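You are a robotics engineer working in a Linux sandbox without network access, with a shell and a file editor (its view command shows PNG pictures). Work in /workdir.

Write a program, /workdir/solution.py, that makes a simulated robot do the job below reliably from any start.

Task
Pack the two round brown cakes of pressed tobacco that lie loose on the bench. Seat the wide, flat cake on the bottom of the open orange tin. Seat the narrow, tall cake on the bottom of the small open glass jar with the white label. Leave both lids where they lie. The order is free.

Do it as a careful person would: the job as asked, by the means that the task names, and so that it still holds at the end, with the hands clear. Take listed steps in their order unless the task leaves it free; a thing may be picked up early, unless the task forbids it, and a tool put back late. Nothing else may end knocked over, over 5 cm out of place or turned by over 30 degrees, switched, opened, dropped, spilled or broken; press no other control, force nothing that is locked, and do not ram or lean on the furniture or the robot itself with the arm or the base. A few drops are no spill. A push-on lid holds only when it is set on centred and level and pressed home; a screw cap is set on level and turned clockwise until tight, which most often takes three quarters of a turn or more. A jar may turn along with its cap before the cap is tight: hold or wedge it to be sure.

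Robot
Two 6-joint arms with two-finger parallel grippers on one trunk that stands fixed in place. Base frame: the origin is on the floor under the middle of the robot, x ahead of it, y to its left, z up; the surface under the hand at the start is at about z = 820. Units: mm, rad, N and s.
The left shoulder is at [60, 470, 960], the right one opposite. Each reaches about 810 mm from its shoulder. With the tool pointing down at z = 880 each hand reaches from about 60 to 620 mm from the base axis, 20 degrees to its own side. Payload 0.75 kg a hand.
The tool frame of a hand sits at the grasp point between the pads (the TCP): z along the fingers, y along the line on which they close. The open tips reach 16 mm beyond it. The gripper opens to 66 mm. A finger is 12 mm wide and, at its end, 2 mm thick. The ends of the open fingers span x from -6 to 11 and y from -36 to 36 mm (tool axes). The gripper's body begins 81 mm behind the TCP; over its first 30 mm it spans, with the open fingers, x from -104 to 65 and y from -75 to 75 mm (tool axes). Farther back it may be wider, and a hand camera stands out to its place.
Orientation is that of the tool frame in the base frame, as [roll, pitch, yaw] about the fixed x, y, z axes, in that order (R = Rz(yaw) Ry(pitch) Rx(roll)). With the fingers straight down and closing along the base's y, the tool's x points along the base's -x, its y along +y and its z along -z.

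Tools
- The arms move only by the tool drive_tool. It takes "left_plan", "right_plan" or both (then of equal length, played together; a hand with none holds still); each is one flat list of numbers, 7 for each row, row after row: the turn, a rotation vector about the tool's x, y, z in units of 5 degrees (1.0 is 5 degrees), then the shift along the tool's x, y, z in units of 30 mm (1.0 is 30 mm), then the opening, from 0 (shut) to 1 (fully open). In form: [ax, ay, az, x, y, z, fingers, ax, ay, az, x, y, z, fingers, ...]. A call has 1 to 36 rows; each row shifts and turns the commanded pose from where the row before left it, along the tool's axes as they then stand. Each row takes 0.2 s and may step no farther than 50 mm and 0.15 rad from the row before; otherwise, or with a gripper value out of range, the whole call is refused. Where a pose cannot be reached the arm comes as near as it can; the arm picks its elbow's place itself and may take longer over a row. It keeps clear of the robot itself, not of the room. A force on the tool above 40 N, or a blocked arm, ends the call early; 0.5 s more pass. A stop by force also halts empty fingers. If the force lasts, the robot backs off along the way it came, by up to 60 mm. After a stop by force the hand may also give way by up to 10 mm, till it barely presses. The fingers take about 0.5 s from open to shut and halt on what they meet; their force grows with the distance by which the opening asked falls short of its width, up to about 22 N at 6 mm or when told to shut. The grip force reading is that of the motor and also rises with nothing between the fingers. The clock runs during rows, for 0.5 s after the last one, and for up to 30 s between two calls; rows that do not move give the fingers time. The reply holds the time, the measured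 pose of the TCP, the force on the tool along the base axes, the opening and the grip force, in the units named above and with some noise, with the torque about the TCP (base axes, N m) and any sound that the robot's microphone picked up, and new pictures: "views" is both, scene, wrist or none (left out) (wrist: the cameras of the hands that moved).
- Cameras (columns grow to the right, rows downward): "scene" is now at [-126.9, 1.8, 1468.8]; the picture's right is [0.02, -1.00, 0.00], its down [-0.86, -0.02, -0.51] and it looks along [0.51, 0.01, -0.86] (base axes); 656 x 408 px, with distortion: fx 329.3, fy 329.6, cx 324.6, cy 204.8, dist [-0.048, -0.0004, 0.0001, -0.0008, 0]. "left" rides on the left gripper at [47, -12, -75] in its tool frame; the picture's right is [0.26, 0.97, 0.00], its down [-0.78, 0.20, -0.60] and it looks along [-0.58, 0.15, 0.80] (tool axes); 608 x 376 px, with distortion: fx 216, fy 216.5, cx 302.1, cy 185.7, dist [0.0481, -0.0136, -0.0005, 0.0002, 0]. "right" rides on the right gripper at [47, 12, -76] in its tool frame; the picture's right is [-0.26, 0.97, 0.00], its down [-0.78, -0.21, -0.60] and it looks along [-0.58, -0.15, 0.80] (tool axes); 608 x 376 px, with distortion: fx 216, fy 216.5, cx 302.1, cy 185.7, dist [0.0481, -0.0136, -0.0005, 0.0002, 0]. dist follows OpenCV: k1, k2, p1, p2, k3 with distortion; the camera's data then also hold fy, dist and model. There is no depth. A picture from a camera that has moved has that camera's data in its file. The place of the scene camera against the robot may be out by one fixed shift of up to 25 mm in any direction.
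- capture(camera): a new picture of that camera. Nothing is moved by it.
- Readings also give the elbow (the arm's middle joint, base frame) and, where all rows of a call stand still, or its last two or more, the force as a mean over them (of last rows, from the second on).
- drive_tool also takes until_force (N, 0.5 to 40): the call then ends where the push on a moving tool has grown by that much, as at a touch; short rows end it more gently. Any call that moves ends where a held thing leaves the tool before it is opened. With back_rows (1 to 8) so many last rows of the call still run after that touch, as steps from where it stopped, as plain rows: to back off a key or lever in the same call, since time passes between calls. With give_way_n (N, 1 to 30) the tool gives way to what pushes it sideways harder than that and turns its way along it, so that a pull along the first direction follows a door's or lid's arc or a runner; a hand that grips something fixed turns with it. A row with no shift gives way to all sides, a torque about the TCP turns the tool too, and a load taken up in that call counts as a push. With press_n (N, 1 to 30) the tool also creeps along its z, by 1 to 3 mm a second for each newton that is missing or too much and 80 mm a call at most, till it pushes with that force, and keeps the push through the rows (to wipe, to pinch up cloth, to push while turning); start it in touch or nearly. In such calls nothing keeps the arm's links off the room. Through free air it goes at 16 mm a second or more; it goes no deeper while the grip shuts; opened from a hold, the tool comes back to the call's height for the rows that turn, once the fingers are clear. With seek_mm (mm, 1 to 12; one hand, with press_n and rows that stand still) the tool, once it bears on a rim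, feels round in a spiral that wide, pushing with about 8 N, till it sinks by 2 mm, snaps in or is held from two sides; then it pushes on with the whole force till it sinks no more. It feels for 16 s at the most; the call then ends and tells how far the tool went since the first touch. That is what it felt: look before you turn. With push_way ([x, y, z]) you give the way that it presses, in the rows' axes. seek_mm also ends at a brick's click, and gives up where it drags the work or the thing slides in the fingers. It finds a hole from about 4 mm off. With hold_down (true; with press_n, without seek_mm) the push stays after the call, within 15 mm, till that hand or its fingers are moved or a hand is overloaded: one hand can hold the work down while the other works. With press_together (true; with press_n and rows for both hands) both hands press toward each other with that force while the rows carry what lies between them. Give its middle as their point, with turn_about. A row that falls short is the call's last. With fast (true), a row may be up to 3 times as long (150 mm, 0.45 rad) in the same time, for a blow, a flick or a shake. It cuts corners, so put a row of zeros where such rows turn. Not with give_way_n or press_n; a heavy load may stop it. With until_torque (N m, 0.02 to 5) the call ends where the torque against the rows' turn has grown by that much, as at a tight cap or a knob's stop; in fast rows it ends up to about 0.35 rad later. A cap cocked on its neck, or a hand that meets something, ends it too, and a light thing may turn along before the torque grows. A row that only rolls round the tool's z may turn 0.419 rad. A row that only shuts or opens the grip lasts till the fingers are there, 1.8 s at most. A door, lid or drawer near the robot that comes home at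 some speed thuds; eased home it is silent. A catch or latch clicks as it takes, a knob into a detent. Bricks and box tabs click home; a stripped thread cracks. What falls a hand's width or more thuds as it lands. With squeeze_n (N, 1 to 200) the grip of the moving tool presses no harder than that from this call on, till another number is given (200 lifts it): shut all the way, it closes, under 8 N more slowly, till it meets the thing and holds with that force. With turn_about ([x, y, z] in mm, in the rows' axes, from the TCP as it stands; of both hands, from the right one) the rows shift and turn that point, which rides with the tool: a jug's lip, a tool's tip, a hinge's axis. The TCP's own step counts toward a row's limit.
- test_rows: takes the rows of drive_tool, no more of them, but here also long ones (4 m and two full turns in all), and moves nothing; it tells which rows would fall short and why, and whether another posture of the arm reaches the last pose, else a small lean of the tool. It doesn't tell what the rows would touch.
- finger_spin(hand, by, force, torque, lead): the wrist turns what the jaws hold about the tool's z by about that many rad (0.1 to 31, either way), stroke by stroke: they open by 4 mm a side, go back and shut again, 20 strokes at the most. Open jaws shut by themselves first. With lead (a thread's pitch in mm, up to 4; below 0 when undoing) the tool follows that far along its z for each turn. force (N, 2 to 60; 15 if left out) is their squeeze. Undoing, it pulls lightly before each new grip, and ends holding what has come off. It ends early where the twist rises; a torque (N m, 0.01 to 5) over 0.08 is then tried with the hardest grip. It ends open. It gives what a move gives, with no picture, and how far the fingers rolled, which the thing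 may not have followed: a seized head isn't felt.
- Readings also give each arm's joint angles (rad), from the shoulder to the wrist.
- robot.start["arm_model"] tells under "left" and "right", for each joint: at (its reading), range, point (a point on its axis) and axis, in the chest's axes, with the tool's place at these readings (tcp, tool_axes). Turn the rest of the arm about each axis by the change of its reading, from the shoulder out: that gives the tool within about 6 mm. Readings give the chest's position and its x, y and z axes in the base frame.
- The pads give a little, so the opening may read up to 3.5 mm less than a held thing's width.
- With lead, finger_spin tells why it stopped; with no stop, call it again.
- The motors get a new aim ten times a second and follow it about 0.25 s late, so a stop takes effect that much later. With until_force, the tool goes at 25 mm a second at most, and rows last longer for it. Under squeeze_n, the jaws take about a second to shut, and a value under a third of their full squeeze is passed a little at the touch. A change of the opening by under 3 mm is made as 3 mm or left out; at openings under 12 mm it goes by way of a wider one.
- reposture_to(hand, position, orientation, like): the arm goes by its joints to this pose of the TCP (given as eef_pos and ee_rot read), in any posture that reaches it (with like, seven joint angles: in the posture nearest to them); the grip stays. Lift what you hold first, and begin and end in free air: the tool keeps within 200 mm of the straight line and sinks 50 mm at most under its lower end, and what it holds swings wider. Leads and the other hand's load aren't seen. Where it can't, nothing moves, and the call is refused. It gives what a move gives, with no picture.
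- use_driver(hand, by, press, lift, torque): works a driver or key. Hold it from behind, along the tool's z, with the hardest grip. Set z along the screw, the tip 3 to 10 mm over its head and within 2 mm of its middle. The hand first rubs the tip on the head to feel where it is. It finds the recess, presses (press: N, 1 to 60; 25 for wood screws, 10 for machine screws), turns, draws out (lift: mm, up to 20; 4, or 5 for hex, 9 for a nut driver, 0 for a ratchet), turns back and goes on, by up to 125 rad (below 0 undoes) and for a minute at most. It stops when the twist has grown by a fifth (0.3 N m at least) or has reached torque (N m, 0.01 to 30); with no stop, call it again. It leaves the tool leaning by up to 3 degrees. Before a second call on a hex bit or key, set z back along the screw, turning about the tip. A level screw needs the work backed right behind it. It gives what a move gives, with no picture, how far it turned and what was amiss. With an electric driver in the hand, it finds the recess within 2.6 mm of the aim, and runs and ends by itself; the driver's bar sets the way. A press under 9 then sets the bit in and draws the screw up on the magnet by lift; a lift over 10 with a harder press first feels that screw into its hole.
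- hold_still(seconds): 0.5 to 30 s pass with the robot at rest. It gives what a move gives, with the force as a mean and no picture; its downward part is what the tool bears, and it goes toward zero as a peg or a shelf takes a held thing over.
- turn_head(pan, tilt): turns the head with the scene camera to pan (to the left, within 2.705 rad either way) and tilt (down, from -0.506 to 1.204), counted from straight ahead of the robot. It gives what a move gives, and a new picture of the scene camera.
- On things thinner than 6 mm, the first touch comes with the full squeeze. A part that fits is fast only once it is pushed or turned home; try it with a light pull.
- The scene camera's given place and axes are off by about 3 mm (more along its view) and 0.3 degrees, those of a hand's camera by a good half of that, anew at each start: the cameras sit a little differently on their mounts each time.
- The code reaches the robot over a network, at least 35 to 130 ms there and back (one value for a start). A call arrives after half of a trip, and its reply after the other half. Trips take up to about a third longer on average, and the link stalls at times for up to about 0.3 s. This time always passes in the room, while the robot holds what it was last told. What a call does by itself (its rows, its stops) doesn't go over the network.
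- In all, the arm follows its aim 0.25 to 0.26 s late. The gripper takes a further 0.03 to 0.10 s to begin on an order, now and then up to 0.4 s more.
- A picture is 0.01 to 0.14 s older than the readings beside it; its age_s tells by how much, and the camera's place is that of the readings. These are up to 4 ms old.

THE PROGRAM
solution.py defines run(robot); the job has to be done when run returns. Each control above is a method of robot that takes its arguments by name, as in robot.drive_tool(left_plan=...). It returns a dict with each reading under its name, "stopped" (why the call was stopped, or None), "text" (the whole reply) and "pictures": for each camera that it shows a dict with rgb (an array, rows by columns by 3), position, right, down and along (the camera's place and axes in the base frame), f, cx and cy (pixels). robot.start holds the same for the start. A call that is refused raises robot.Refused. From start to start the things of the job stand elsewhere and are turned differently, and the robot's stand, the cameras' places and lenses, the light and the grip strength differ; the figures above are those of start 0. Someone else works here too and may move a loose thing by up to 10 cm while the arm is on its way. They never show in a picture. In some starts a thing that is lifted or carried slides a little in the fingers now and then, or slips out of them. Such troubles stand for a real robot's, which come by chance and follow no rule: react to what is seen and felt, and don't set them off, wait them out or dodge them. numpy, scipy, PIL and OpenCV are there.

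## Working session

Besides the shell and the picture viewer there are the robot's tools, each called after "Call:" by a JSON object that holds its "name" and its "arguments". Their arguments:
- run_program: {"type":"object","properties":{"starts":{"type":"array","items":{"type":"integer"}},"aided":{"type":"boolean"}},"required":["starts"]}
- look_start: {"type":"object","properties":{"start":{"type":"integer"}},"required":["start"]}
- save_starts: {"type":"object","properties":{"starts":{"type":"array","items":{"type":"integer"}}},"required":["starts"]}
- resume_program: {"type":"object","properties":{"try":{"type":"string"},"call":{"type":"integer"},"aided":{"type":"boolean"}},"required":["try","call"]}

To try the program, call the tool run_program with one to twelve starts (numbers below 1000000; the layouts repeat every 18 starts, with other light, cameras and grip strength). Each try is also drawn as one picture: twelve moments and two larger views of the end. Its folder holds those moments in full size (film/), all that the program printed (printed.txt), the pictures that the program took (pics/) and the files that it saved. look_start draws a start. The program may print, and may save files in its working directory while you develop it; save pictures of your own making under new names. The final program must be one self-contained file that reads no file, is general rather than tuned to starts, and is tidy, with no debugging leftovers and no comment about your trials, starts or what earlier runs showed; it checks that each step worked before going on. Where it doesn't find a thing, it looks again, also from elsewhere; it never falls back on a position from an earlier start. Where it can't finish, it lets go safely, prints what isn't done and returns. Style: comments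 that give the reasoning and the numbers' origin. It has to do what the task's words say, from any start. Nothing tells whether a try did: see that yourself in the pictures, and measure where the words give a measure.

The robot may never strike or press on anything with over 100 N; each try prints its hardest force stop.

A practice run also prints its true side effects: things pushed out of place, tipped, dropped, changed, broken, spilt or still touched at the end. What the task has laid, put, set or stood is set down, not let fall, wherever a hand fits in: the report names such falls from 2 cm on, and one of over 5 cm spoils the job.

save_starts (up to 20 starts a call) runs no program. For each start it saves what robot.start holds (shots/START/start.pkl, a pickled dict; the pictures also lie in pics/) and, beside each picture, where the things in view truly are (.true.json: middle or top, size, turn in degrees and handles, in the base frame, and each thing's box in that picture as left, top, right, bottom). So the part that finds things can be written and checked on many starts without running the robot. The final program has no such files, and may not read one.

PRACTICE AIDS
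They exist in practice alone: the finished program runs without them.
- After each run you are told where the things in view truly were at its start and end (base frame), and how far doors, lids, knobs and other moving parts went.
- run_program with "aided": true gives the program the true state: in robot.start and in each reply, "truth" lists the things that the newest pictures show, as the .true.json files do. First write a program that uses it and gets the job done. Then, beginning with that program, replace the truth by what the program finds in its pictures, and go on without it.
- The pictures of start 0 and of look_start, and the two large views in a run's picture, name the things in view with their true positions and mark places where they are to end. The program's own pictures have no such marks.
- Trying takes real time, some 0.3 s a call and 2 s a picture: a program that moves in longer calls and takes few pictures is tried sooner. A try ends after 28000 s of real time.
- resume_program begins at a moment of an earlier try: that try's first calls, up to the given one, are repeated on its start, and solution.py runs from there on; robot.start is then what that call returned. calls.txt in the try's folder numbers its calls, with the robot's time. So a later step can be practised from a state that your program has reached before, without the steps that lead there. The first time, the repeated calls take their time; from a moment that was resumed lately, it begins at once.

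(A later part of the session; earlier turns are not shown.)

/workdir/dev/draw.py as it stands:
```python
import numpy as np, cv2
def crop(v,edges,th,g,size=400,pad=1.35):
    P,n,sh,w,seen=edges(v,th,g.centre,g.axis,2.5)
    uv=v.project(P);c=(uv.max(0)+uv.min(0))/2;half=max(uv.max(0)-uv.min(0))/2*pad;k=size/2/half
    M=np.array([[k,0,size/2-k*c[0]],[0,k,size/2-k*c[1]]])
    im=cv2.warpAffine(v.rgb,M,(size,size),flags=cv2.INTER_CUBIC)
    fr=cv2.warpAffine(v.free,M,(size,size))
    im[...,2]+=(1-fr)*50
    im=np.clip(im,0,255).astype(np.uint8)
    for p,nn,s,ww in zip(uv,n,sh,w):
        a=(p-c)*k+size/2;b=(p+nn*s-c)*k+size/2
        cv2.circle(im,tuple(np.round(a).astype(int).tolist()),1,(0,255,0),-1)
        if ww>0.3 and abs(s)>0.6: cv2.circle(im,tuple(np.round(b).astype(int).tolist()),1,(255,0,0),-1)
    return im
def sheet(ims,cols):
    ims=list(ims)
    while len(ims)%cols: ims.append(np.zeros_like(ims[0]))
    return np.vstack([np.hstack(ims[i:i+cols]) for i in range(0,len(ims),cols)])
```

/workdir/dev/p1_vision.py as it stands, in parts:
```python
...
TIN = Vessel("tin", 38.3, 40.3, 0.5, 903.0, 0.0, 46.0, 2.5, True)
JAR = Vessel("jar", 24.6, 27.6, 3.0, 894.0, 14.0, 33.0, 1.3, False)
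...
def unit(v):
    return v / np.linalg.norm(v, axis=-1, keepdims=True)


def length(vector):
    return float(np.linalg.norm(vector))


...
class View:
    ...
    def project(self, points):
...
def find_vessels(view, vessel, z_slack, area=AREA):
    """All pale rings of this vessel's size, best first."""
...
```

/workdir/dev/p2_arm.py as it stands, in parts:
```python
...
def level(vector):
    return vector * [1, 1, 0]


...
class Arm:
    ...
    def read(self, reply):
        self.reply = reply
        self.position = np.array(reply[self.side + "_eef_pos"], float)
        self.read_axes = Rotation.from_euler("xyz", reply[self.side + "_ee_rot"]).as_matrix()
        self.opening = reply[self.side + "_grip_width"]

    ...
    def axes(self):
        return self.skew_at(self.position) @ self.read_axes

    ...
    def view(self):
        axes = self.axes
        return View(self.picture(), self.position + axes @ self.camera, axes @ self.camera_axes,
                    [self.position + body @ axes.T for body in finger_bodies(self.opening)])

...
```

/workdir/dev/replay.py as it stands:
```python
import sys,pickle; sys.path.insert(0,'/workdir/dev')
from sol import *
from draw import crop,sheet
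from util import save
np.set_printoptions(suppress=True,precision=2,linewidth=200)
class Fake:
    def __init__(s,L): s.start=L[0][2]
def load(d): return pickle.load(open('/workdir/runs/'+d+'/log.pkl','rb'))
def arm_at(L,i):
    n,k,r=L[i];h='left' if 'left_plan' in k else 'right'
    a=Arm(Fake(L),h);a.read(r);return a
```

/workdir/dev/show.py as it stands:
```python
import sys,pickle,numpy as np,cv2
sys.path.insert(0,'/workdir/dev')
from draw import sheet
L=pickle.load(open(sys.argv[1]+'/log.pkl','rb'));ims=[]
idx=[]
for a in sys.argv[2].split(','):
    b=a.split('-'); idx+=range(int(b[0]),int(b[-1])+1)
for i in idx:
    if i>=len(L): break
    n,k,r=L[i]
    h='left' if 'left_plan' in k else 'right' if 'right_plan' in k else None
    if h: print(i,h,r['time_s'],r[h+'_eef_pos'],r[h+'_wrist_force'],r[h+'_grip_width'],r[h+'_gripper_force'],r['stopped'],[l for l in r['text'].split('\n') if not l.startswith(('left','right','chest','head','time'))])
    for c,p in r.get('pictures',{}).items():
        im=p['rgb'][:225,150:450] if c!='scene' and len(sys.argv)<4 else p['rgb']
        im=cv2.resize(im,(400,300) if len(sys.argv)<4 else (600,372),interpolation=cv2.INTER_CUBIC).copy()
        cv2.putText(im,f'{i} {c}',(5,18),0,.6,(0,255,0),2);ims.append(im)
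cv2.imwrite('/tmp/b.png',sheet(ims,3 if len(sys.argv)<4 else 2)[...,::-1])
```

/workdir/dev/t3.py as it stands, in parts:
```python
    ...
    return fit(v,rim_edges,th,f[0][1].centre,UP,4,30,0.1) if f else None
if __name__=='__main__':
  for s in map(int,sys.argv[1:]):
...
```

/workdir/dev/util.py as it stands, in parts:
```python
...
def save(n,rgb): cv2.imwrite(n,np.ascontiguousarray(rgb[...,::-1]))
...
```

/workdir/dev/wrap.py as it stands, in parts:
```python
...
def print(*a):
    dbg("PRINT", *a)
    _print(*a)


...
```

View /tmp/b.png

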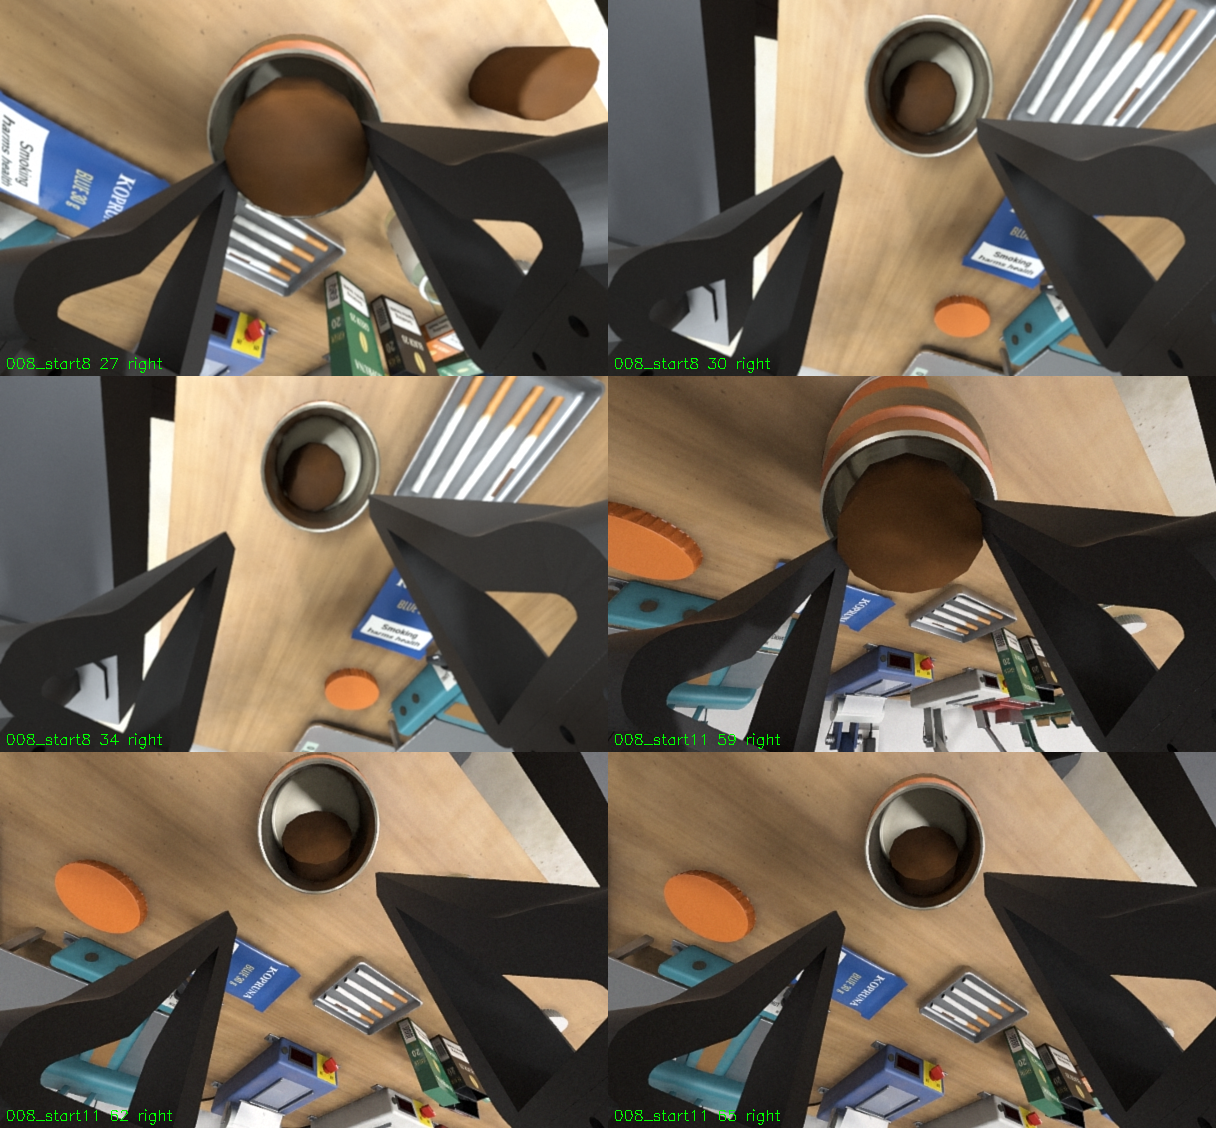

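```bash
cd /workdir; sed -n 50,66p runs/008_start11/calls.txt | cut -c1-260; cat dev/exp2.py | head -40; ls runs/008_start11; cat > solution.py <<'E'
import numpy as np
def show(tag, r):
    for t in r.get("truth", []):
        if any(w in t.get("name","") for w in ("cake","tin","tobacco")):
            print(tag, t)
def run(robot):
    r = robot.start
    print(r["right_eef_pos"], r["right_ee_rot"], r["right_grip_width"], r["right_wrist_force"])
    show("start", r)
    r = robot.capture(camera="right"); show("cap", r)
    r = robot.drive_tool(right_plan=[0,0,0,0,0,0,65.5/66]*4, views="wrist")
    show("open", r)
E
```

```text
50 83.1 s drive_tool
51 84.3 s drive_tool
52 86.2 s drive_tool
53 88.5 s drive_tool
54 90.9 s drive_tool
55 92.5 s drive_tool
56 93.7 s drive_tool
57 94.7 s drive_tool
58 96.0 s drive_tool
59 97.0 s drive_tool
60 98.6 s drive_tool
61 100.0 s drive_tool
62 101.4 s drive_tool
63 103.8 s drive_tool
64 104.9 s turn_head
65 107.8 s drive_tool
66 110.3 s drive_tool
import numpy as np, pickle
from scipy.spatial.transform import Rotation as Rot
def pose(r, h):
    return np.array(r[h+'_eef_pos'],float), Rot.from_euler('xyz', r[h+'_ee_rot']).as_matrix()
def rows(p0,R0,p1,R1,grip,step=30,n=None,still=0):
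    rv=Rot.from_matrix(R0.T@R1).as_rotvec()
    n=n or max(1,int(np.ceil(max(np.linalg.norm(p1-p0)/step,np.linalg.norm(rv)/0.12))))
    out=[];R=R0
    for i in range(n):
        d=R.T@((p1-p0)/n)
        out+=list(rv/n/np.radians(5))+list(d/30)+[grip]
        R=R@Rot.from_rotvec(rv/n).as_matrix()
    out+=[0,0,0,0,0,0,grip]*still
    return [float(x) for x in out]
DOWN=np.diag([-1.,1,-1])
def ori(h,p,spin=0,lean=0):
    s=np.array([60,470 if h=='left' else -470])
    az=np.arctan2(p[1]-s[1],p[0]-s[0])
    return Rot.from_euler('ZY',[az+np.radians(spin),-np.radians(lean)]).as_matrix()@DOWN
def run(robot):
    log=[];r=robot.start
    T={}
    for t in r['truth']:
        if 'centre' in t and 'size' in t:
            k={(60,24):'flat',(38,45):'tall',(92,83):'tin',(66,88):'jar'}.get((round(t['size'][0]),round(t['size'][2])))
            if k: T[k]=np.array(t['centre'][:2])
    cmd={h:pose(r,h) for h in ('left','right')}
    def go(h,p,R,g,views=None,tag='',**k):
        p=np.array(p,float)
        kw={h+'_plan':rows(*cmd[h],p,R,g,still=1)}
        if views: kw['views']=views
        r=robot.drive_tool(**kw,**k)
        cmd[h]=(p,R)
        if r['stopped']: print(tag,r['stopped'])
        log.append((tag,h,p,R,r))
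        return r
    for h,y in (('left',300),('right',-300)): go(h,[300,y,1100],ori(h,(300,y)),1)
    for h,c,v,y in (('right','flat','tin',-300),('left','tall','jar',300)):
        C,V=T[c],T[v]
        for z in (1040,1000,965,935): go(h,[*C,z],ori(h,C),1,'wrist',c)
calls.txt
film
film.png
log.pkl
notes.txt
pics
printed.txt
solution.py
```

Call:
{"name": "resume_program", "arguments": {"try": "008_start11", "call": 59, "aided": true}}

```text
start 11: the program ran to its end; ended at 99 s after 2 calls; force stops 0; side effects: none; picture: runs/009_start11/film.png
truly, at the start (base frame, mm): pressed tobacco cake middle [272.0, -311.0, 832.0], turned 39.0 degrees; tin open top [335.0, -134.0, 824.0], turned 87.0 degrees; pressed tobacco cake middle [367.0, 138.0, 842.0], turned -33.0 degrees; jar top [307.0, 37.0, 824.0], turned -120.0 degrees; sample jar middle [307.0, 37.0, 864.0], turned -120.0 degrees; cigarette middle [441.0, 80.0, 828.0], turned -89.0 degrees; second flip-top pack lid middle [481.0, 200.0, 915.0], turned to -0.0 degrees (shut 0.0, open 130.0); cigarette middle [464.0, 80.0, 828.0], turned -88.0 degrees; cigarette tray middle [476.0, 80.0, 829.0], turned -90.0 degrees; cigarette middle [487.0, 80.0, 828.0], turned -91.0 degrees; flip-top pack middle [481.0, 200.0, 860.0], turned -98.0 degrees; torn cigarette middle [510.0, 80.0, 828.0], turned -87.0 degrees; tobacco tin middle [335.0, -134.0, 861.0], turned 87.0 degrees; lid middle [550.0, -280.0, 827.0], turned -90.0 degrees; flip-top pack lid middle [501.0, 283.0, 904.0], turned to 115.0 degrees (shut 0.0, open 130.0); flip-top pack middle [471.0, 280.0, 860.0], turned -85.0 degrees
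truly, at the end (base frame, mm): pressed tobacco cake middle [334.0, -135.0, 853.0], turned -47.0 degrees; tin open top [335.0, -133.0, 824.0], turned 87.0 degrees; pressed tobacco cake middle [367.0, 138.0, 842.0], turned -33.0 degrees; jar top [307.0, 37.0, 824.0], turned -120.0 degrees; tobacco tin middle [335.0, -133.0, 861.0], turned 87.0 degrees; sample jar middle [307.0, 37.0, 864.0], turned -120.0 degrees; tobacco pouch middle [554.0, -100.0, 826.0]; cigarette middle [441.0, 80.0, 828.0], turned -89.0 degrees; cigarette middle [464.0, 80.0, 828.0], turned -88.0 degrees; lid middle [341.0, 330.0, 827.0], turned -90.0 degrees; lid middle [550.0, -280.0, 827.0], turned -90.0 degrees; cigarette tray middle [476.0, 80.0, 829.0], turned -90.0 degrees; second flip-top pack lid middle [481.0, 200.0, 915.0], turned to -0.0 degrees (shut 0.0, open 130.0); cigarette middle [487.0, 80.0, 828.0], turned -91.0 degrees; flip-top pack lid middle [501.0, 283.0, 904.0], turned to 115.0 degrees (shut 0.0, open 130.0); stationery drawer middle [417.0, -298.0, 702.0], slid to 0.0 (shut 0.0, open 348.0)
truly, parts that move: second flip-top pack lid turns from 0 (shut) to 130 (open) degrees: -0 at the start, -0 to -0 on the way, -0 at the end; flip-top pack lid turns from 0 (shut) to 130 (open) degrees: 115 at the start, 115 to 115 on the way, 115 at the end; bench scale tare button slides from 0 (shut) to 2 (open) mm: -0 at the start, -0 to -0 on the way, -0 at the end; pouch sealer timer dial turns from 0 (shut) to 120 (open) degrees: 0 at the start, 0 to 0 on the way, 0 at the end; stationery drawer slides from 0 (shut) to 348 (open) mm: 0 at the start, 0 to 0 on the way, 0 at the end
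[333.4, -138.7, 924.3] [3.128, 0.194, -2.266] 58.5 [-2.1, -2.8, 4.1]
start {'name': 'pressed tobacco cake', 'centre': [334.0, -135.0, 909.0], 'size': [60.0, 60.0, 24.0], 'yaw': -81.0, 'tilt': 176, 'foot_top_z': [894.0, 924.0]}
start {'name': 'tin open', 'top': [335.0, -133.0, 824.0], 'size': [64.0, 64.0], 'yaw': 87.0}
start {'name': 'pressed tobacco cake', 'centre': [367.0, 138.0, 842.0], 'size': [38.0, 38.0, 45.0], 'yaw': -33.0, 'tilt': 0, 'foot_top_z': [820.0, 865.0]}
start {'name': 'tobacco tin', 'centre': [335.0, -133.0, 861.0], 'size': [92.0, 92.0, 83.0], 'yaw': 87.0, 'tilt': 0, 'foot_top_z': [820.0, 903.0]}
start {'name': 'tobacco pouch', 'centre': [554.0, -100.0, 826.0], 'corners': [[609.0, -174.0, 829.0], [609.0, -26.0, 829.0], [499.0, -26.0, 830.0], [499.0, -174.0, 830.0]], 'top_z': 832.0}
cap {'name': 'pressed tobacco cake', 'centre': [332.0, -137.0, 910.0], 'size': [60.0, 60.0, 24.0], 'yaw': -82.0, 'tilt': 176, 'foot_top_z': [896.0, 925.0]}
cap {'name': 'tin open', 'top': [335.0, -133.0, 824.0], 'size': [64.0, 64.0], 'yaw': 87.0}
cap {'name': 'pressed tobacco cake', 'centre': [367.0, 138.0, 842.0], 'size': [38.0, 38.0, 45.0], 'yaw': -33.0, 'tilt': 0, 'foot_top_z': [820.0, 865.0]}
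cap {'name': 'tobacco tin', 'centre': [335.0, -133.0, 861.0], 'size': [92.0, 92.0, 83.0], 'yaw': 87.0, 'tilt': 0, 'foot_top_z': [820.0, 903.0]}
cap {'name': 'tobacco pouch', 'centre': [554.0, -100.0, 826.0], 'corners': [[609.0, -174.0, 829.0], [609.0, -26.0, 829.0], [499.0, -26.0, 830.0], [499.0, -174.0, 830.0]], 'top_z': 832.0}
open {'name': 'pressed tobacco cake', 'centre': [334.0, -135.0, 853.0], 'size': [60.0, 60.0, 24.0], 'yaw': -47.0, 'tilt': 93, 'foot_top_z': [811.0, 896.0]}
open {'name': 'tin open', 'top': [335.0, -133.0, 824.0], 'size': [64.0, 64.0], 'yaw': 87.0}
open {'name': 'pressed tobacco cake', 'centre': [367.0, 138.0, 842.0], 'size': [38.0, 38.0, 45.0], 'yaw': -33.0, 'tilt': 0, 'foot_top_z': [820.0, 865.0]}
open {'name': 'tobacco tin', 'centre': [335.0, -133.0, 861.0], 'size': [92.0, 92.0, 83.0], 'yaw': 87.0, 'tilt': 0, 'foot_top_z': [820.0, 903.0]}
open {'name': 'tobacco pouch', 'centre': [554.0, -100.0, 826.0], 'corners': [[609.0, -174.0, 829.0], [609.0, -26.0, 829.0], [499.0, -26.0, 830.0], [499.0, -174.0, 830.0]], 'top_z': 832.0}
```

```bash
cd /workdir; python3 dev/show.py runs/008_start11 52-61 | cut -c1-200; cat > solution.py <<'E'
import numpy as np
def show(tag, r):
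    c=[t for t in r.get("truth", []) if t.get("size",[0])[0]==60 and 'cake' in t['name']]
    t=[t for t in r.get("truth", []) if t['name']=="tobacco tin"]
    print(tag, r.get("time_s"), r.get("right_eef_pos"), r.get("right_ee_rot"), r.get("right_grip_width"), r.get("right_wrist_force"), [(x['centre'],x['yaw'],x['tilt']) for x in c+t])
def run(robot):
    r = robot.start
    show("start", r)
    for i in range(3):
        r = robot.capture(camera="right"); show("cap", r)
    g=0
    for i in range(2):
        r = robot.drive_tool(right_plan=[0,0,0,0,0,0,0]*2, views="wrist"); show("still", r)
    for i in range(6):
        r = robot.drive_tool(right_plan=[0,0,0,0,0,0.1,0]+[0,0,0,0,0,0,0], views="wrist"); show("down", r)
    r = robot.drive_tool(right_plan=[0,0,0,0,0,0,65.5/66]*4, views="wrist")
    show("open", r)
E
```

```text
52 right 86.2 [303.2, -294.7, 848.6] [-1.2, -3.5, 3.7] 58.9 6.1 None []
53 right 88.5 [298.6, -297.0, 963.2] [2.5, 0.5, -9.9] 58.5 6.2 None []
54 right 90.9 [321.1, -148.5, 962.6] [-7.6, -10.6, -1.6] 58.5 4.9 None []
55 right 92.5 [330.6, -139.8, 948.7] [-8.2, -9.7, -0.4] 58.5 5.1 None []
56 right 93.7 [334.7, -136.4, 941.9] [0.7, 2.0, 5.4] 58.5 4.8 None []
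57 right 94.7 [333.0, -139.1, 936.8] [-2.9, -2.4, 1.8] 58.5 5.4 None []
58 right 96.0 [332.8, -139.3, 927.9] [1.2, 1.5, 4.8] 58.5 5.2 None []
59 right 97.0 [333.4, -138.7, 924.5] [-2.0, -1.7, 3.6] 58.5 4.3 None []
60 right 98.6 [333.7, -138.8, 923.4] [-5.3, -5.8, 0.1] 66.1 0.0 None []
61 right 100.0 [332.3, -139.7, 949.9] [1.6, 0.3, -8.9] 66.1 0.0 None []
```

View /tmp/b.png

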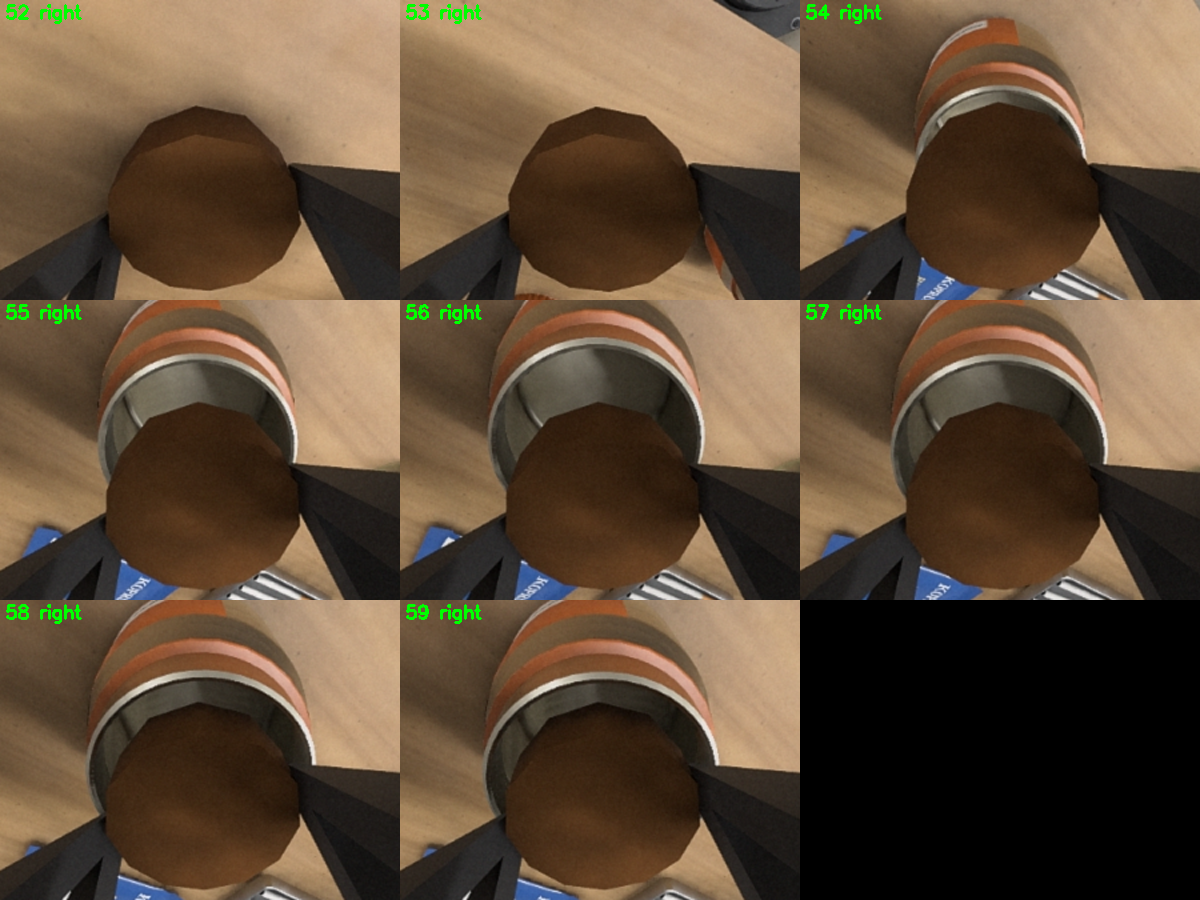

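Call:
{"name": "resume_program", "arguments": {"try": "008_start11", "call": 59, "aided": true}}

```text
start 11: the program ran to its end; ended at 111 s after 12 calls; force stops 0; side effects: cake is still touched; tin open is still touched; picture: runs/010_start11/film.png
truly, at the start (base frame, mm): pressed tobacco cake middle [272.0, -311.0, 832.0], turned 39.0 degrees; tin open top [335.0, -134.0, 824.0], turned 87.0 degrees; pressed tobacco cake middle [367.0, 138.0, 842.0], turned -33.0 degrees; jar top [307.0, 37.0, 824.0], turned -120.0 degrees; sample jar middle [307.0, 37.0, 864.0], turned -120.0 degrees; cigarette middle [441.0, 80.0, 828.0], turned -89.0 degrees; second flip-top pack lid middle [481.0, 200.0, 915.0], turned to -0.0 degrees (shut 0.0, open 130.0); cigarette middle [464.0, 80.0, 828.0], turned -88.0 degrees; cigarette tray middle [476.0, 80.0, 829.0], turned -90.0 degrees; cigarette middle [487.0, 80.0, 828.0], turned -91.0 degrees; flip-top pack middle [481.0, 200.0, 860.0], turned -98.0 degrees; torn cigarette middle [510.0, 80.0, 828.0], turned -87.0 degrees; tobacco tin middle [335.0, -134.0, 861.0], turned 87.0 degrees; lid middle [550.0, -280.0, 827.0], turned -90.0 degrees; flip-top pack lid middle [501.0, 283.0, 904.0], turned to 115.0 degrees (shut 0.0, open 130.0); flip-top pack middle [471.0, 280.0, 860.0], turned -85.0 degrees
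truly, at the end (base frame, mm): pressed tobacco cake middle [337.0, -131.0, 895.0], turned -81.0 degrees; pressed tobacco cake middle [367.0, 138.0, 842.0], turned -33.0 degrees; tobacco tin middle [335.0, -133.0, 862.0], turned 87.0 degrees; sample jar middle [307.0, 37.0, 864.0], turned -120.0 degrees; tobacco pouch middle [554.0, -100.0, 826.0]; cigarette middle [441.0, 80.0, 828.0], turned -89.0 degrees; cigarette middle [464.0, 80.0, 828.0], turned -88.0 degrees; cigarette tray middle [476.0, 80.0, 829.0], turned -90.0 degrees; lid middle [550.0, -280.0, 827.0], turned -90.0 degrees; cigarette middle [487.0, 80.0, 828.0], turned -91.0 degrees; lid middle [341.0, 330.0, 827.0], turned -90.0 degrees; stationery drawer middle [417.0, -298.0, 702.0], slid to 0.0 (shut 0.0, open 348.0); second flip-top pack lid middle [481.0, 200.0, 915.0], turned to -0.0 degrees (shut 0.0, open 130.0); flip-top pack lid middle [501.0, 283.0, 904.0], turned to 115.0 degrees (shut 0.0, open 130.0); torn cigarette middle [510.0, 80.0, 828.0], turned -87.0 degrees; pouch sealer timer dial middle [618.0, -150.0, 845.0], turned to 0.0 degrees (shut 0.0, open 120.0)
truly, parts that move: second flip-top pack lid turns from 0 (shut) to 130 (open) degrees: -0 at the start, -0 to -0 on the way, -0 at the end; flip-top pack lid turns from 0 (shut) to 130 (open) degrees: 115 at the start, 115 to 115 on the way, 115 at the end; stationery drawer slides from 0 (shut) to 348 (open) mm: 0 at the start, 0 to 0 on the way, 0 at the end; pouch sealer timer dial turns from 0 (shut) to 120 (open) degrees: 0 at the start, 0 to 0 on the way, 0 at the end
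start 97.0 [333.4, -138.7, 924.3] [3.128, 0.194, -2.266] 58.5 [-2.1, -2.8, 4.1] [([334.0, -134.0, 909.0], -81.0, 175), ([335.0, -133.0, 861.0], 87.0, 0)]
cap None None None None None [([334.0, -134.0, 909.0], -81.0, 175), ([335.0, -133.0, 861.0], 87.0, 0)]
cap None None None None None [([334.0, -134.0, 909.0], -81.0, 175), ([335.0, -133.0, 861.0], 87.0, 0)]
cap None None None None None [([334.0, -134.0, 909.0], -81.0, 175), ([335.0, -133.0, 861.0], 87.0, 0)]
still 98.3 [333.5, -138.7, 924.0] [3.128, 0.194, -2.264] 58.5 [-2.5, -2.4, 3.0] [([334.0, -135.0, 909.0], -81.0, 175), ([335.0, -133.0, 861.0], 87.0, 0)]
still 99.3 [333.5, -138.8, 923.9] [3.128, 0.194, -2.264] 58.5 [-2.0, -2.3, 3.1] [([334.0, -135.0, 908.0], -81.0, 175), ([335.0, -133.0, 861.0], 87.0, 0)]
down 100.3 [334.1, -138.0, 922.6] [3.128, 0.195, -2.264] 58.5 [-1.5, -0.5, 4.4] [([335.0, -134.0, 907.0], -81.0, 175), ([335.0, -133.0, 861.0], 87.0, 0)]
down 101.2 [335.3, -137.1, 919.5] [3.128, 0.195, -2.264] 58.5 [-1.2, 0.5, 5.2] [([336.0, -133.0, 904.0], -81.0, 175), ([335.0, -133.0, 861.0], 87.0, 0)]
down 102.2 [335.3, -136.6, 916.6] [3.128, 0.197, -2.264] 58.5 [0.7, 0.9, 5.7] [([336.0, -132.0, 901.0], -81.0, 175), ([335.0, -133.0, 861.0], 87.0, 0)]
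down 103.2 [336.0, -135.9, 913.5] [3.128, 0.197, -2.264] 58.5 [0.1, 1.0, 5.7] [([336.0, -131.0, 898.0], -81.0, 175), ([335.0, -133.0, 861.0], 87.0, 0)]
down 104.1 [336.4, -135.7, 911.4] [3.128, 0.199, -2.264] 58.5 [1.4, 1.6, 5.7] [([337.0, -131.0, 896.0], -81.0, 175), ([335.0, -133.0, 862.0], 87.0, 0)]
down 105.1 [336.8, -135.2, 910.5] [3.128, 0.201, -2.264] 58.5 [-2.0, -4.7, 7.0] [([337.0, -131.0, 895.0], -81.0, 175), ([335.0, -133.0, 862.0], 87.0, 0)]
open 111.3 [336.9, -135.0, 910.4] [3.128, 0.201, -2.264] 59.3 [-2.0, -2.8, 6.7] [([337.0, -131.0, 895.0], -81.0, 176), ([335.0, -133.0, 862.0], 87.0, 0)]
```

```bash
cd /workdir; cat > dev/rel.py <<'E'
import numpy as np
def show(tag, r):
    c=[t for t in r.get("truth", []) if t.get("size",[0])[0]==60 and 'cake' in t['name']]
    t=[t for t in r.get("truth", []) if t['name']=="tobacco tin"]
    print(tag, r.get("time_s"), r.get("right_eef_pos"), r.get("right_grip_width"), r.get("right_gripper_force"), [(x['centre'],x['yaw'],x['tilt']) for x in c+t])
def run(robot):
    def go(tag, rows, **k):
        r = robot.drive_tool(right_plan=rows, views="wrist", **k); show(tag, r); return r
    STEPS
E
python3 - <<'E'
s=open('/workdir/dev/rel.py').read().replace("STEPS",'''go("still",[0,0,0,0,0,0,0])
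    go("open",[0,0,0,0,0,0,65.5/66]*4)''')
open('/workdir/solution.py','w').write(s)
E
```

```text
(no output)
```

Call:
{"name": "resume_program", "arguments": {"try": "008_start11", "call": 59, "aided": true}}

```text
start 11: the program ran to its end; ended at 99 s after 2 calls; force stops 0; side effects: none; picture: runs/011_start11/film.png
truly, at the start (base frame, mm): pressed tobacco cake middle [272.0, -311.0, 832.0], turned 39.0 degrees; tin open top [335.0, -134.0, 824.0], turned 87.0 degrees; pressed tobacco cake middle [367.0, 138.0, 842.0], turned -33.0 degrees; jar top [307.0, 37.0, 824.0], turned -120.0 degrees; sample jar middle [307.0, 37.0, 864.0], turned -120.0 degrees; cigarette middle [441.0, 80.0, 828.0], turned -89.0 degrees; second flip-top pack lid middle [481.0, 200.0, 915.0], turned to -0.0 degrees (shut 0.0, open 130.0); cigarette middle [464.0, 80.0, 828.0], turned -88.0 degrees; cigarette tray middle [476.0, 80.0, 829.0], turned -90.0 degrees; cigarette middle [487.0, 80.0, 828.0], turned -91.0 degrees; flip-top pack middle [481.0, 200.0, 860.0], turned -98.0 degrees; torn cigarette middle [510.0, 80.0, 828.0], turned -87.0 degrees; tobacco tin middle [335.0, -134.0, 861.0], turned 87.0 degrees; lid middle [550.0, -280.0, 827.0], turned -90.0 degrees; flip-top pack lid middle [501.0, 283.0, 904.0], turned to 115.0 degrees (shut 0.0, open 130.0); flip-top pack middle [471.0, 280.0, 860.0], turned -85.0 degrees
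truly, at the end (base frame, mm): pressed tobacco cake middle [345.0, -136.0, 853.0], turned -60.0 degrees; tin open top [335.0, -133.0, 824.0], turned 87.0 degrees; pressed tobacco cake middle [367.0, 138.0, 842.0], turned -33.0 degrees; tobacco tin middle [335.0, -133.0, 861.0], turned 87.0 degrees; sample jar middle [307.0, 37.0, 864.0], turned -120.0 degrees; tobacco pouch middle [554.0, -100.0, 826.0]; cigarette middle [441.0, 80.0, 828.0], turned -89.0 degrees; cigarette middle [464.0, 80.0, 828.0], turned -88.0 degrees; lid middle [341.0, 330.0, 827.0], turned -90.0 degrees; lid middle [550.0, -280.0, 827.0], turned -90.0 degrees; cigarette tray middle [476.0, 80.0, 829.0], turned -90.0 degrees; second flip-top pack lid middle [481.0, 200.0, 915.0], turned to -0.0 degrees (shut 0.0, open 130.0); cigarette middle [487.0, 80.0, 828.0], turned -91.0 degrees; flip-top pack lid middle [501.0, 283.0, 904.0], turned to 115.0 degrees (shut 0.0, open 130.0); stationery drawer middle [417.0, -298.0, 702.0], slid to 0.0 (shut 0.0, open 348.0); torn cigarette middle [510.0, 80.0, 828.0], turned -87.0 degrees
truly, parts that move: second flip-top pack lid turns from 0 (shut) to 130 (open) degrees: -0 at the start, -0 to -0 on the way, -0 at the end; flip-top pack lid turns from 0 (shut) to 130 (open) degrees: 115 at the start, 115 to 115 on the way, 115 at the end; stationery drawer slides from 0 (shut) to 348 (open) mm: 0 at the start, 0 to 0 on the way, 0 at the end; pouch sealer timer dial turns from 0 (shut) to 120 (open) degrees: 0 at the start, 0 to 0 on the way, 0 at the end
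still 97.8 [333.5, -138.7, 924.1] 58.5 5.0 [([334.0, -134.0, 909.0], -81.0, 175), ([335.0, -133.0, 861.0], 87.0, 0)]
open 99.3 [333.5, -139.1, 923.6] 65.4 0.2 [([345.0, -136.0, 853.0], -60.0, 93), ([335.0, -133.0, 861.0], 87.0, 0)]
```

```bash
cd /workdir; python3 dev/show.py runs/008_start11 11,24,39,52,4,17,32,45,25 | cut -c1-200
```

```text
11 right 18.2 [272.8, -311.6, 848.2] [0.3, 0.3, 6.7] 57.8 8.5 None []
24 right 39.1 [259.8, -309.6, 847.9] [-1.2, -3.1, 1.4] 57.8 7.0 None []
39 right 65.6 [287.3, -267.1, 851.0] [2.9, 3.4, 9.3] 58.9 7.2 None []
52 right 86.2 [303.2, -294.7, 848.6] [-1.2, -3.5, 3.7] 58.9 6.1 None []
4 right 8.3 [278.2, -316.0, 977.6] [8.5, 8.8, 3.4] 66.1 0.1 None []
17 right 29.1 [258.8, -308.2, 977.3] [10.3, 6.6, 4.1] 66.1 0.0 None []
32 right 55.4 [285.2, -271.0, 978.6] [9.5, 9.2, 1.9] 65.7 0.1 None []
45 right 76.3 [302.5, -298.9, 983.9] [-0.1, 1.0, 6.6] 65.7 0.1 None []
25 right 41.3 [257.4, -310.9, 966.3] [0.4, 1.0, -8.9] 57.4 4.8 None []
```

View /tmp/b.png

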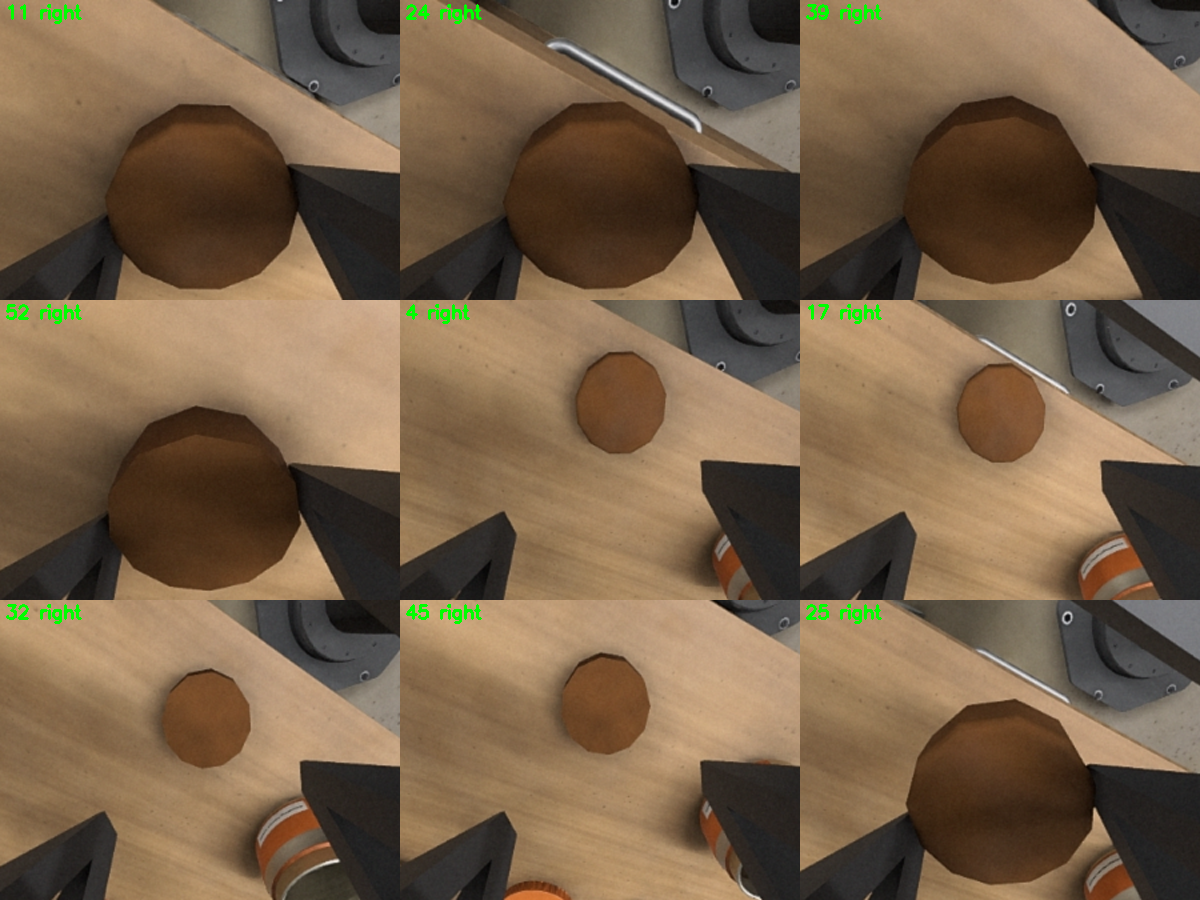

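```bash
cd /workdir; python3 - <<'E'
s=open('/workdir/dev/rel.py').read().replace("STEPS",'''def tilt(r): return [t for t in r["truth"] if t.get("size",[0])[0]==60 and 'cake' in t['name']][0]['tilt']
    r=go("turn",[0,0.5,0,0,0,0,0]+[0]*7, turn_about=[0,0,14])
    if tilt(r)<175:
        r=go("turn",[0,-1.5,0,0,0,0,0]+[0]*7, turn_about=[0,0,14])
    else:
        r=go("turn",[0,0.5,0,0,0,0,0]+[0]*7, turn_about=[0,0,14])
    go("open",[0,0,0,0,0,0,65.5/66]*4)''')
open('/workdir/solution.py','w').write(s)
E
```

```text
(no output)
```

Call:
{"name": "resume_program", "arguments": {"try": "008_start11", "call": 59, "aided": true}}

```text
start 11: the program ran to its end; ended at 101 s after 3 calls; force stops 0; side effects: none; picture: runs/012_start11/film.png
truly, at the start (base frame, mm): pressed tobacco cake middle [272.0, -311.0, 832.0], turned 39.0 degrees; tin open top [335.0, -134.0, 824.0], turned 87.0 degrees; pressed tobacco cake middle [367.0, 138.0, 842.0], turned -33.0 degrees; jar top [307.0, 37.0, 824.0], turned -120.0 degrees; sample jar middle [307.0, 37.0, 864.0], turned -120.0 degrees; cigarette middle [441.0, 80.0, 828.0], turned -89.0 degrees; second flip-top pack lid middle [481.0, 200.0, 915.0], turned to -0.0 degrees (shut 0.0, open 130.0); cigarette middle [464.0, 80.0, 828.0], turned -88.0 degrees; cigarette tray middle [476.0, 80.0, 829.0], turned -90.0 degrees; cigarette middle [487.0, 80.0, 828.0], turned -91.0 degrees; flip-top pack middle [481.0, 200.0, 860.0], turned -98.0 degrees; torn cigarette middle [510.0, 80.0, 828.0], turned -87.0 degrees; tobacco tin middle [335.0, -134.0, 861.0], turned 87.0 degrees; lid middle [550.0, -280.0, 827.0], turned -90.0 degrees; flip-top pack lid middle [501.0, 283.0, 904.0], turned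 to 115.0 degrees (shut 0.0, open 130.0); flip-top pack middle [471.0, 280.0, 860.0], turned -85.0 degrees
truly, at the end (base frame, mm): pressed tobacco cake middle [331.0, -144.0, 836.0], turned -79.0 degrees; tin open top [335.0, -133.0, 824.0], turned 87.0 degrees; pressed tobacco cake middle [367.0, 138.0, 842.0], turned -33.0 degrees; tobacco tin middle [335.0, -133.0, 861.0], turned 87.0 degrees; sample jar middle [307.0, 37.0, 864.0], turned -120.0 degrees; tobacco pouch middle [554.0, -100.0, 826.0]; cigarette middle [441.0, 80.0, 828.0], turned -89.0 degrees; cigarette middle [464.0, 80.0, 828.0], turned -88.0 degrees; lid middle [341.0, 330.0, 827.0], turned -90.0 degrees; lid middle [550.0, -280.0, 827.0], turned -90.0 degrees; cigarette tray middle [476.0, 80.0, 829.0], turned -90.0 degrees; second flip-top pack lid middle [481.0, 200.0, 915.0], turned to -0.0 degrees (shut 0.0, open 130.0); cigarette middle [487.0, 80.0, 828.0], turned -91.0 degrees; flip-top pack lid middle [501.0, 283.0, 904.0], turned to 115.0 degrees (shut 0.0, open 130.0); stationery drawer middle [417.0, -298.0, 702.0], slid to 0.0 (shut 0.0, open 348.0); torn cigarette middle [510.0, 80.0, 828.0], turned -87.0 degrees
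truly, parts that move: second flip-top pack lid turns from 0 (shut) to 130 (open) degrees: -0 at the start, -0 to -0 on the way, -0 at the end; flip-top pack lid turns from 0 (shut) to 130 (open) degrees: 115 at the start, 115 to 115 on the way, 115 at the end; stationery drawer slides from 0 (shut) to 348 (open) mm: 0 at the start, 0 to 0 on the way, 0 at the end; pouch sealer timer dial turns from 0 (shut) to 120 (open) degrees: 0 at the start, 0 to 0 on the way, 0 at the end
turn 98.0 [333.0, -139.4, 921.6] 58.5 5.0 [([333.0, -136.0, 906.0], -81.0, 178), ([335.0, -133.0, 861.0], 87.0, 0)]
turn 98.9 [332.8, -139.0, 922.3] 58.5 5.1 [([333.0, -136.0, 906.0], -81.0, 179), ([335.0, -133.0, 861.0], 87.0, 0)]
open 100.5 [333.3, -138.7, 922.8] 65.4 0.1 [([331.0, -144.0, 836.0], -79.0, 180), ([335.0, -133.0, 861.0], 87.0, 0)]
```

```bash
cd /workdir; cat dev/draw.py; cat > dev/t9.py <<'E'
from replay import *
import glob,re
ims=[]
for d in sorted(glob.glob('/workdir/runs/00[678]_*')):
    name=d.split('/')[-1]
    idx=sorted({int(l.split()[0]) for l in open(d+'/notes.txt') if ' peer ' in l})
    L=load(name)
    for i in idx:
        m=[l for l in open(d+'/notes.txt') if l.split()[:2]==[str(i),'mouth']]
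        a=arm_at(L,i);v=a.view()
        c=np.array([float(x) for x in re.findall(r'-?\d+\.?\d*',m[0].split('[')[1].split(']')[0])])
        p=v.project(c).astype(int)
        pad=lambda im:cv2.copyMakeBorder(im,100,100,100,100,cv2.BORDER_CONSTANT)[p[1]+25:p[1]+175,p[0]+25:p[0]+175]
        A=pad((255*(v.rgb/255)**0.7).astype(np.uint8));B=pad((v.brown[...,None]*np.ones(3)*255).astype(np.uint8))
        im=np.hstack([A,B]).copy()
        cv2.putText(im,f'{name[2:]} {i}',(152,12),0,.4,(0,255,0),1);ims.append(im)
print(len(ims))
save(sheet(ims,5)) if False else cv2.imwrite('/tmp/b.png',sheet(ims,5)[...,::-1])
E
cd dev; python3 t9.py
```

```text
import numpy as np, cv2
def crop(v,edges,th,g,size=400,pad=1.35):
    P,n,sh,w,seen=edges(v,th,g.centre,g.axis,2.5)
    uv=v.project(P);c=(uv.max(0)+uv.min(0))/2;half=max(uv.max(0)-uv.min(0))/2*pad;k=size/2/half
    M=np.array([[k,0,size/2-k*c[0]],[0,k,size/2-k*c[1]]])
    im=cv2.warpAffine(v.rgb,M,(size,size),flags=cv2.INTER_CUBIC)
    fr=cv2.warpAffine(v.free,M,(size,size))
    im[...,2]+=(1-fr)*50
    im=np.clip(im,0,255).astype(np.uint8)
    for p,nn,s,ww in zip(uv,n,sh,w):
        a=(p-c)*k+size/2;b=(p+nn*s-c)*k+size/2
        cv2.circle(im,tuple(np.round(a).astype(int).tolist()),1,(0,255,0),-1)
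        if ww>0.3 and abs(s)>0.6: cv2.circle(im,tuple(np.round(b).astype(int).tolist()),1,(255,0,0),-1)
    return im
def sheet(ims,cols):
    ims=list(ims)
    while len(ims)%cols: ims.append(np.zeros_like(ims[0]))
    return np.vstack([np.hstack(ims[i:i+cols]) for i in range(0,len(ims),cols)])Traceback (most recent call last):
  File "/workdir/dev/t9.py", line 11, in <module>
    c=np.array([float(x) for x in re.findall(r'-?\d+\.?\d*',m[0].split('[')[1].split(']')[0])])
                                                            ~^^^
IndexError: list index out of range
```

View /tmp/b.png

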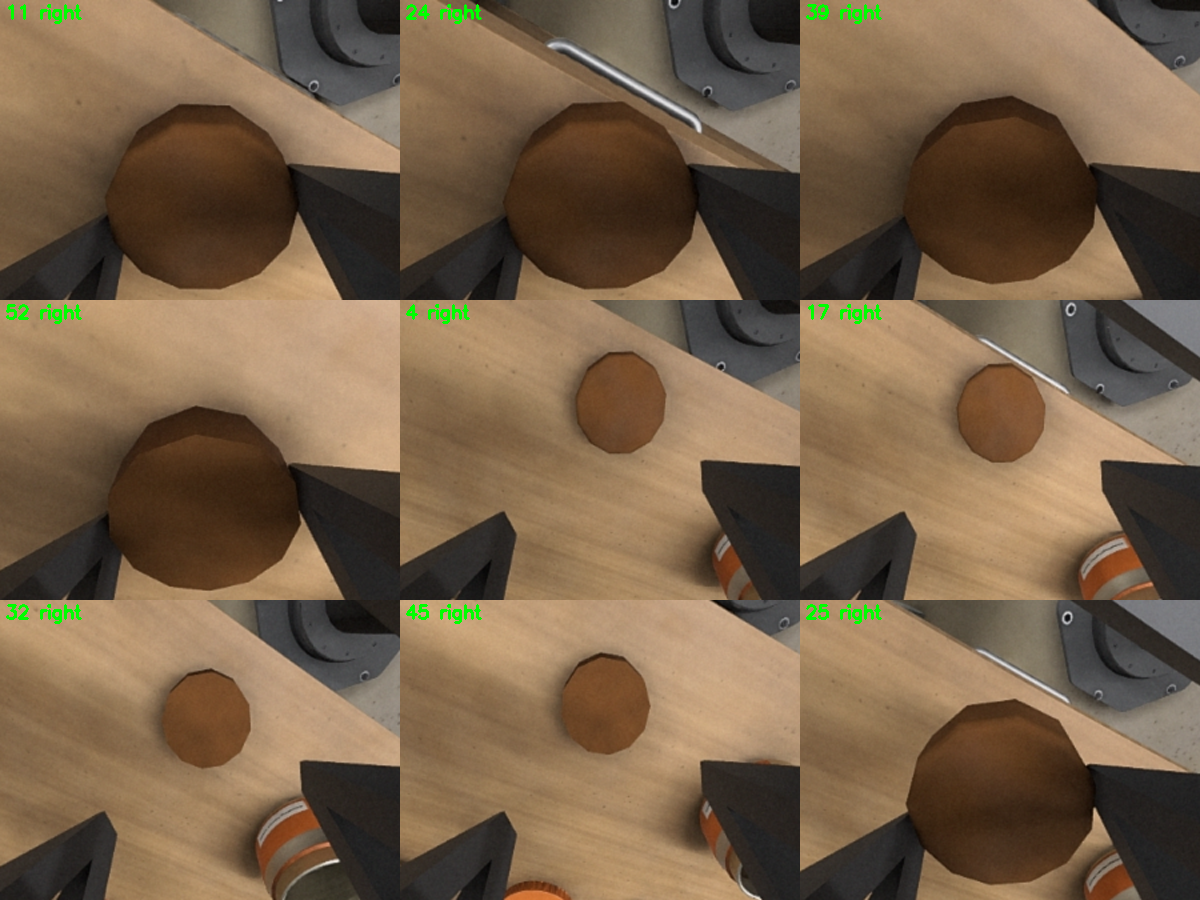

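```bash
cd /workdir; cat > dev/peers.py <<'E'
from replay import *
import glob,re
def peers(pattern):
    for d in sorted(glob.glob('/workdir/runs/'+pattern)):
        name=d.split('/')[-1]
        try: lines=open(d+'/notes.txt').read().split('\n')
        except: continue
        idx=sorted({int(l.split()[0]) for l in lines if ' peer ' in l})
        L=load(name)
        for i in idx:
            a=arm_at(L,i);v=a.view()
            ray=a.position+a.axes@(a.camera+160*unit(np.array([-0.25,0,1])))
            ar=(ray[0]-80,ray[0]+80,ray[1]-80,ray[1]+80)
            c=[(s.quality*st,ves,s) for ves in (TIN,JAR) for st,s,o in find_vessels(v,ves,10.,ar) if length(level(s.centre-ray))<30]
            if not c: print('none',name,i);continue
            _,ves,s=max(c,key=lambda x:x[0])
            yield name,i,a,v,ves,s
if __name__=='__main__':
    ims=[]
    for name,i,a,v,ves,s in peers(sys.argv[1]):
        p=v.project(s.centre).astype(int)
        pad=lambda im:cv2.copyMakeBorder(im,100,100,100,100,cv2.BORDER_CONSTANT)[p[1]+25:p[1]+175,p[0]+25:p[0]+175]
        A=pad((255*(v.rgb/255)**0.7).astype(np.uint8));B=pad((v.brown[...,None]*np.ones(3)*255).astype(np.uint8))
        im=np.hstack([A,B]).copy()
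        cv2.putText(im,f'{name[2:]} {i}',(152,12),0,.4,(0,255,0),1);ims.append(im)
    print(len(ims))
    cv2.imwrite('/tmp/b.png',sheet(ims,5)[...,::-1])
E
cd dev; python3 peers.py '00[678]_*'
```

```text
35
```

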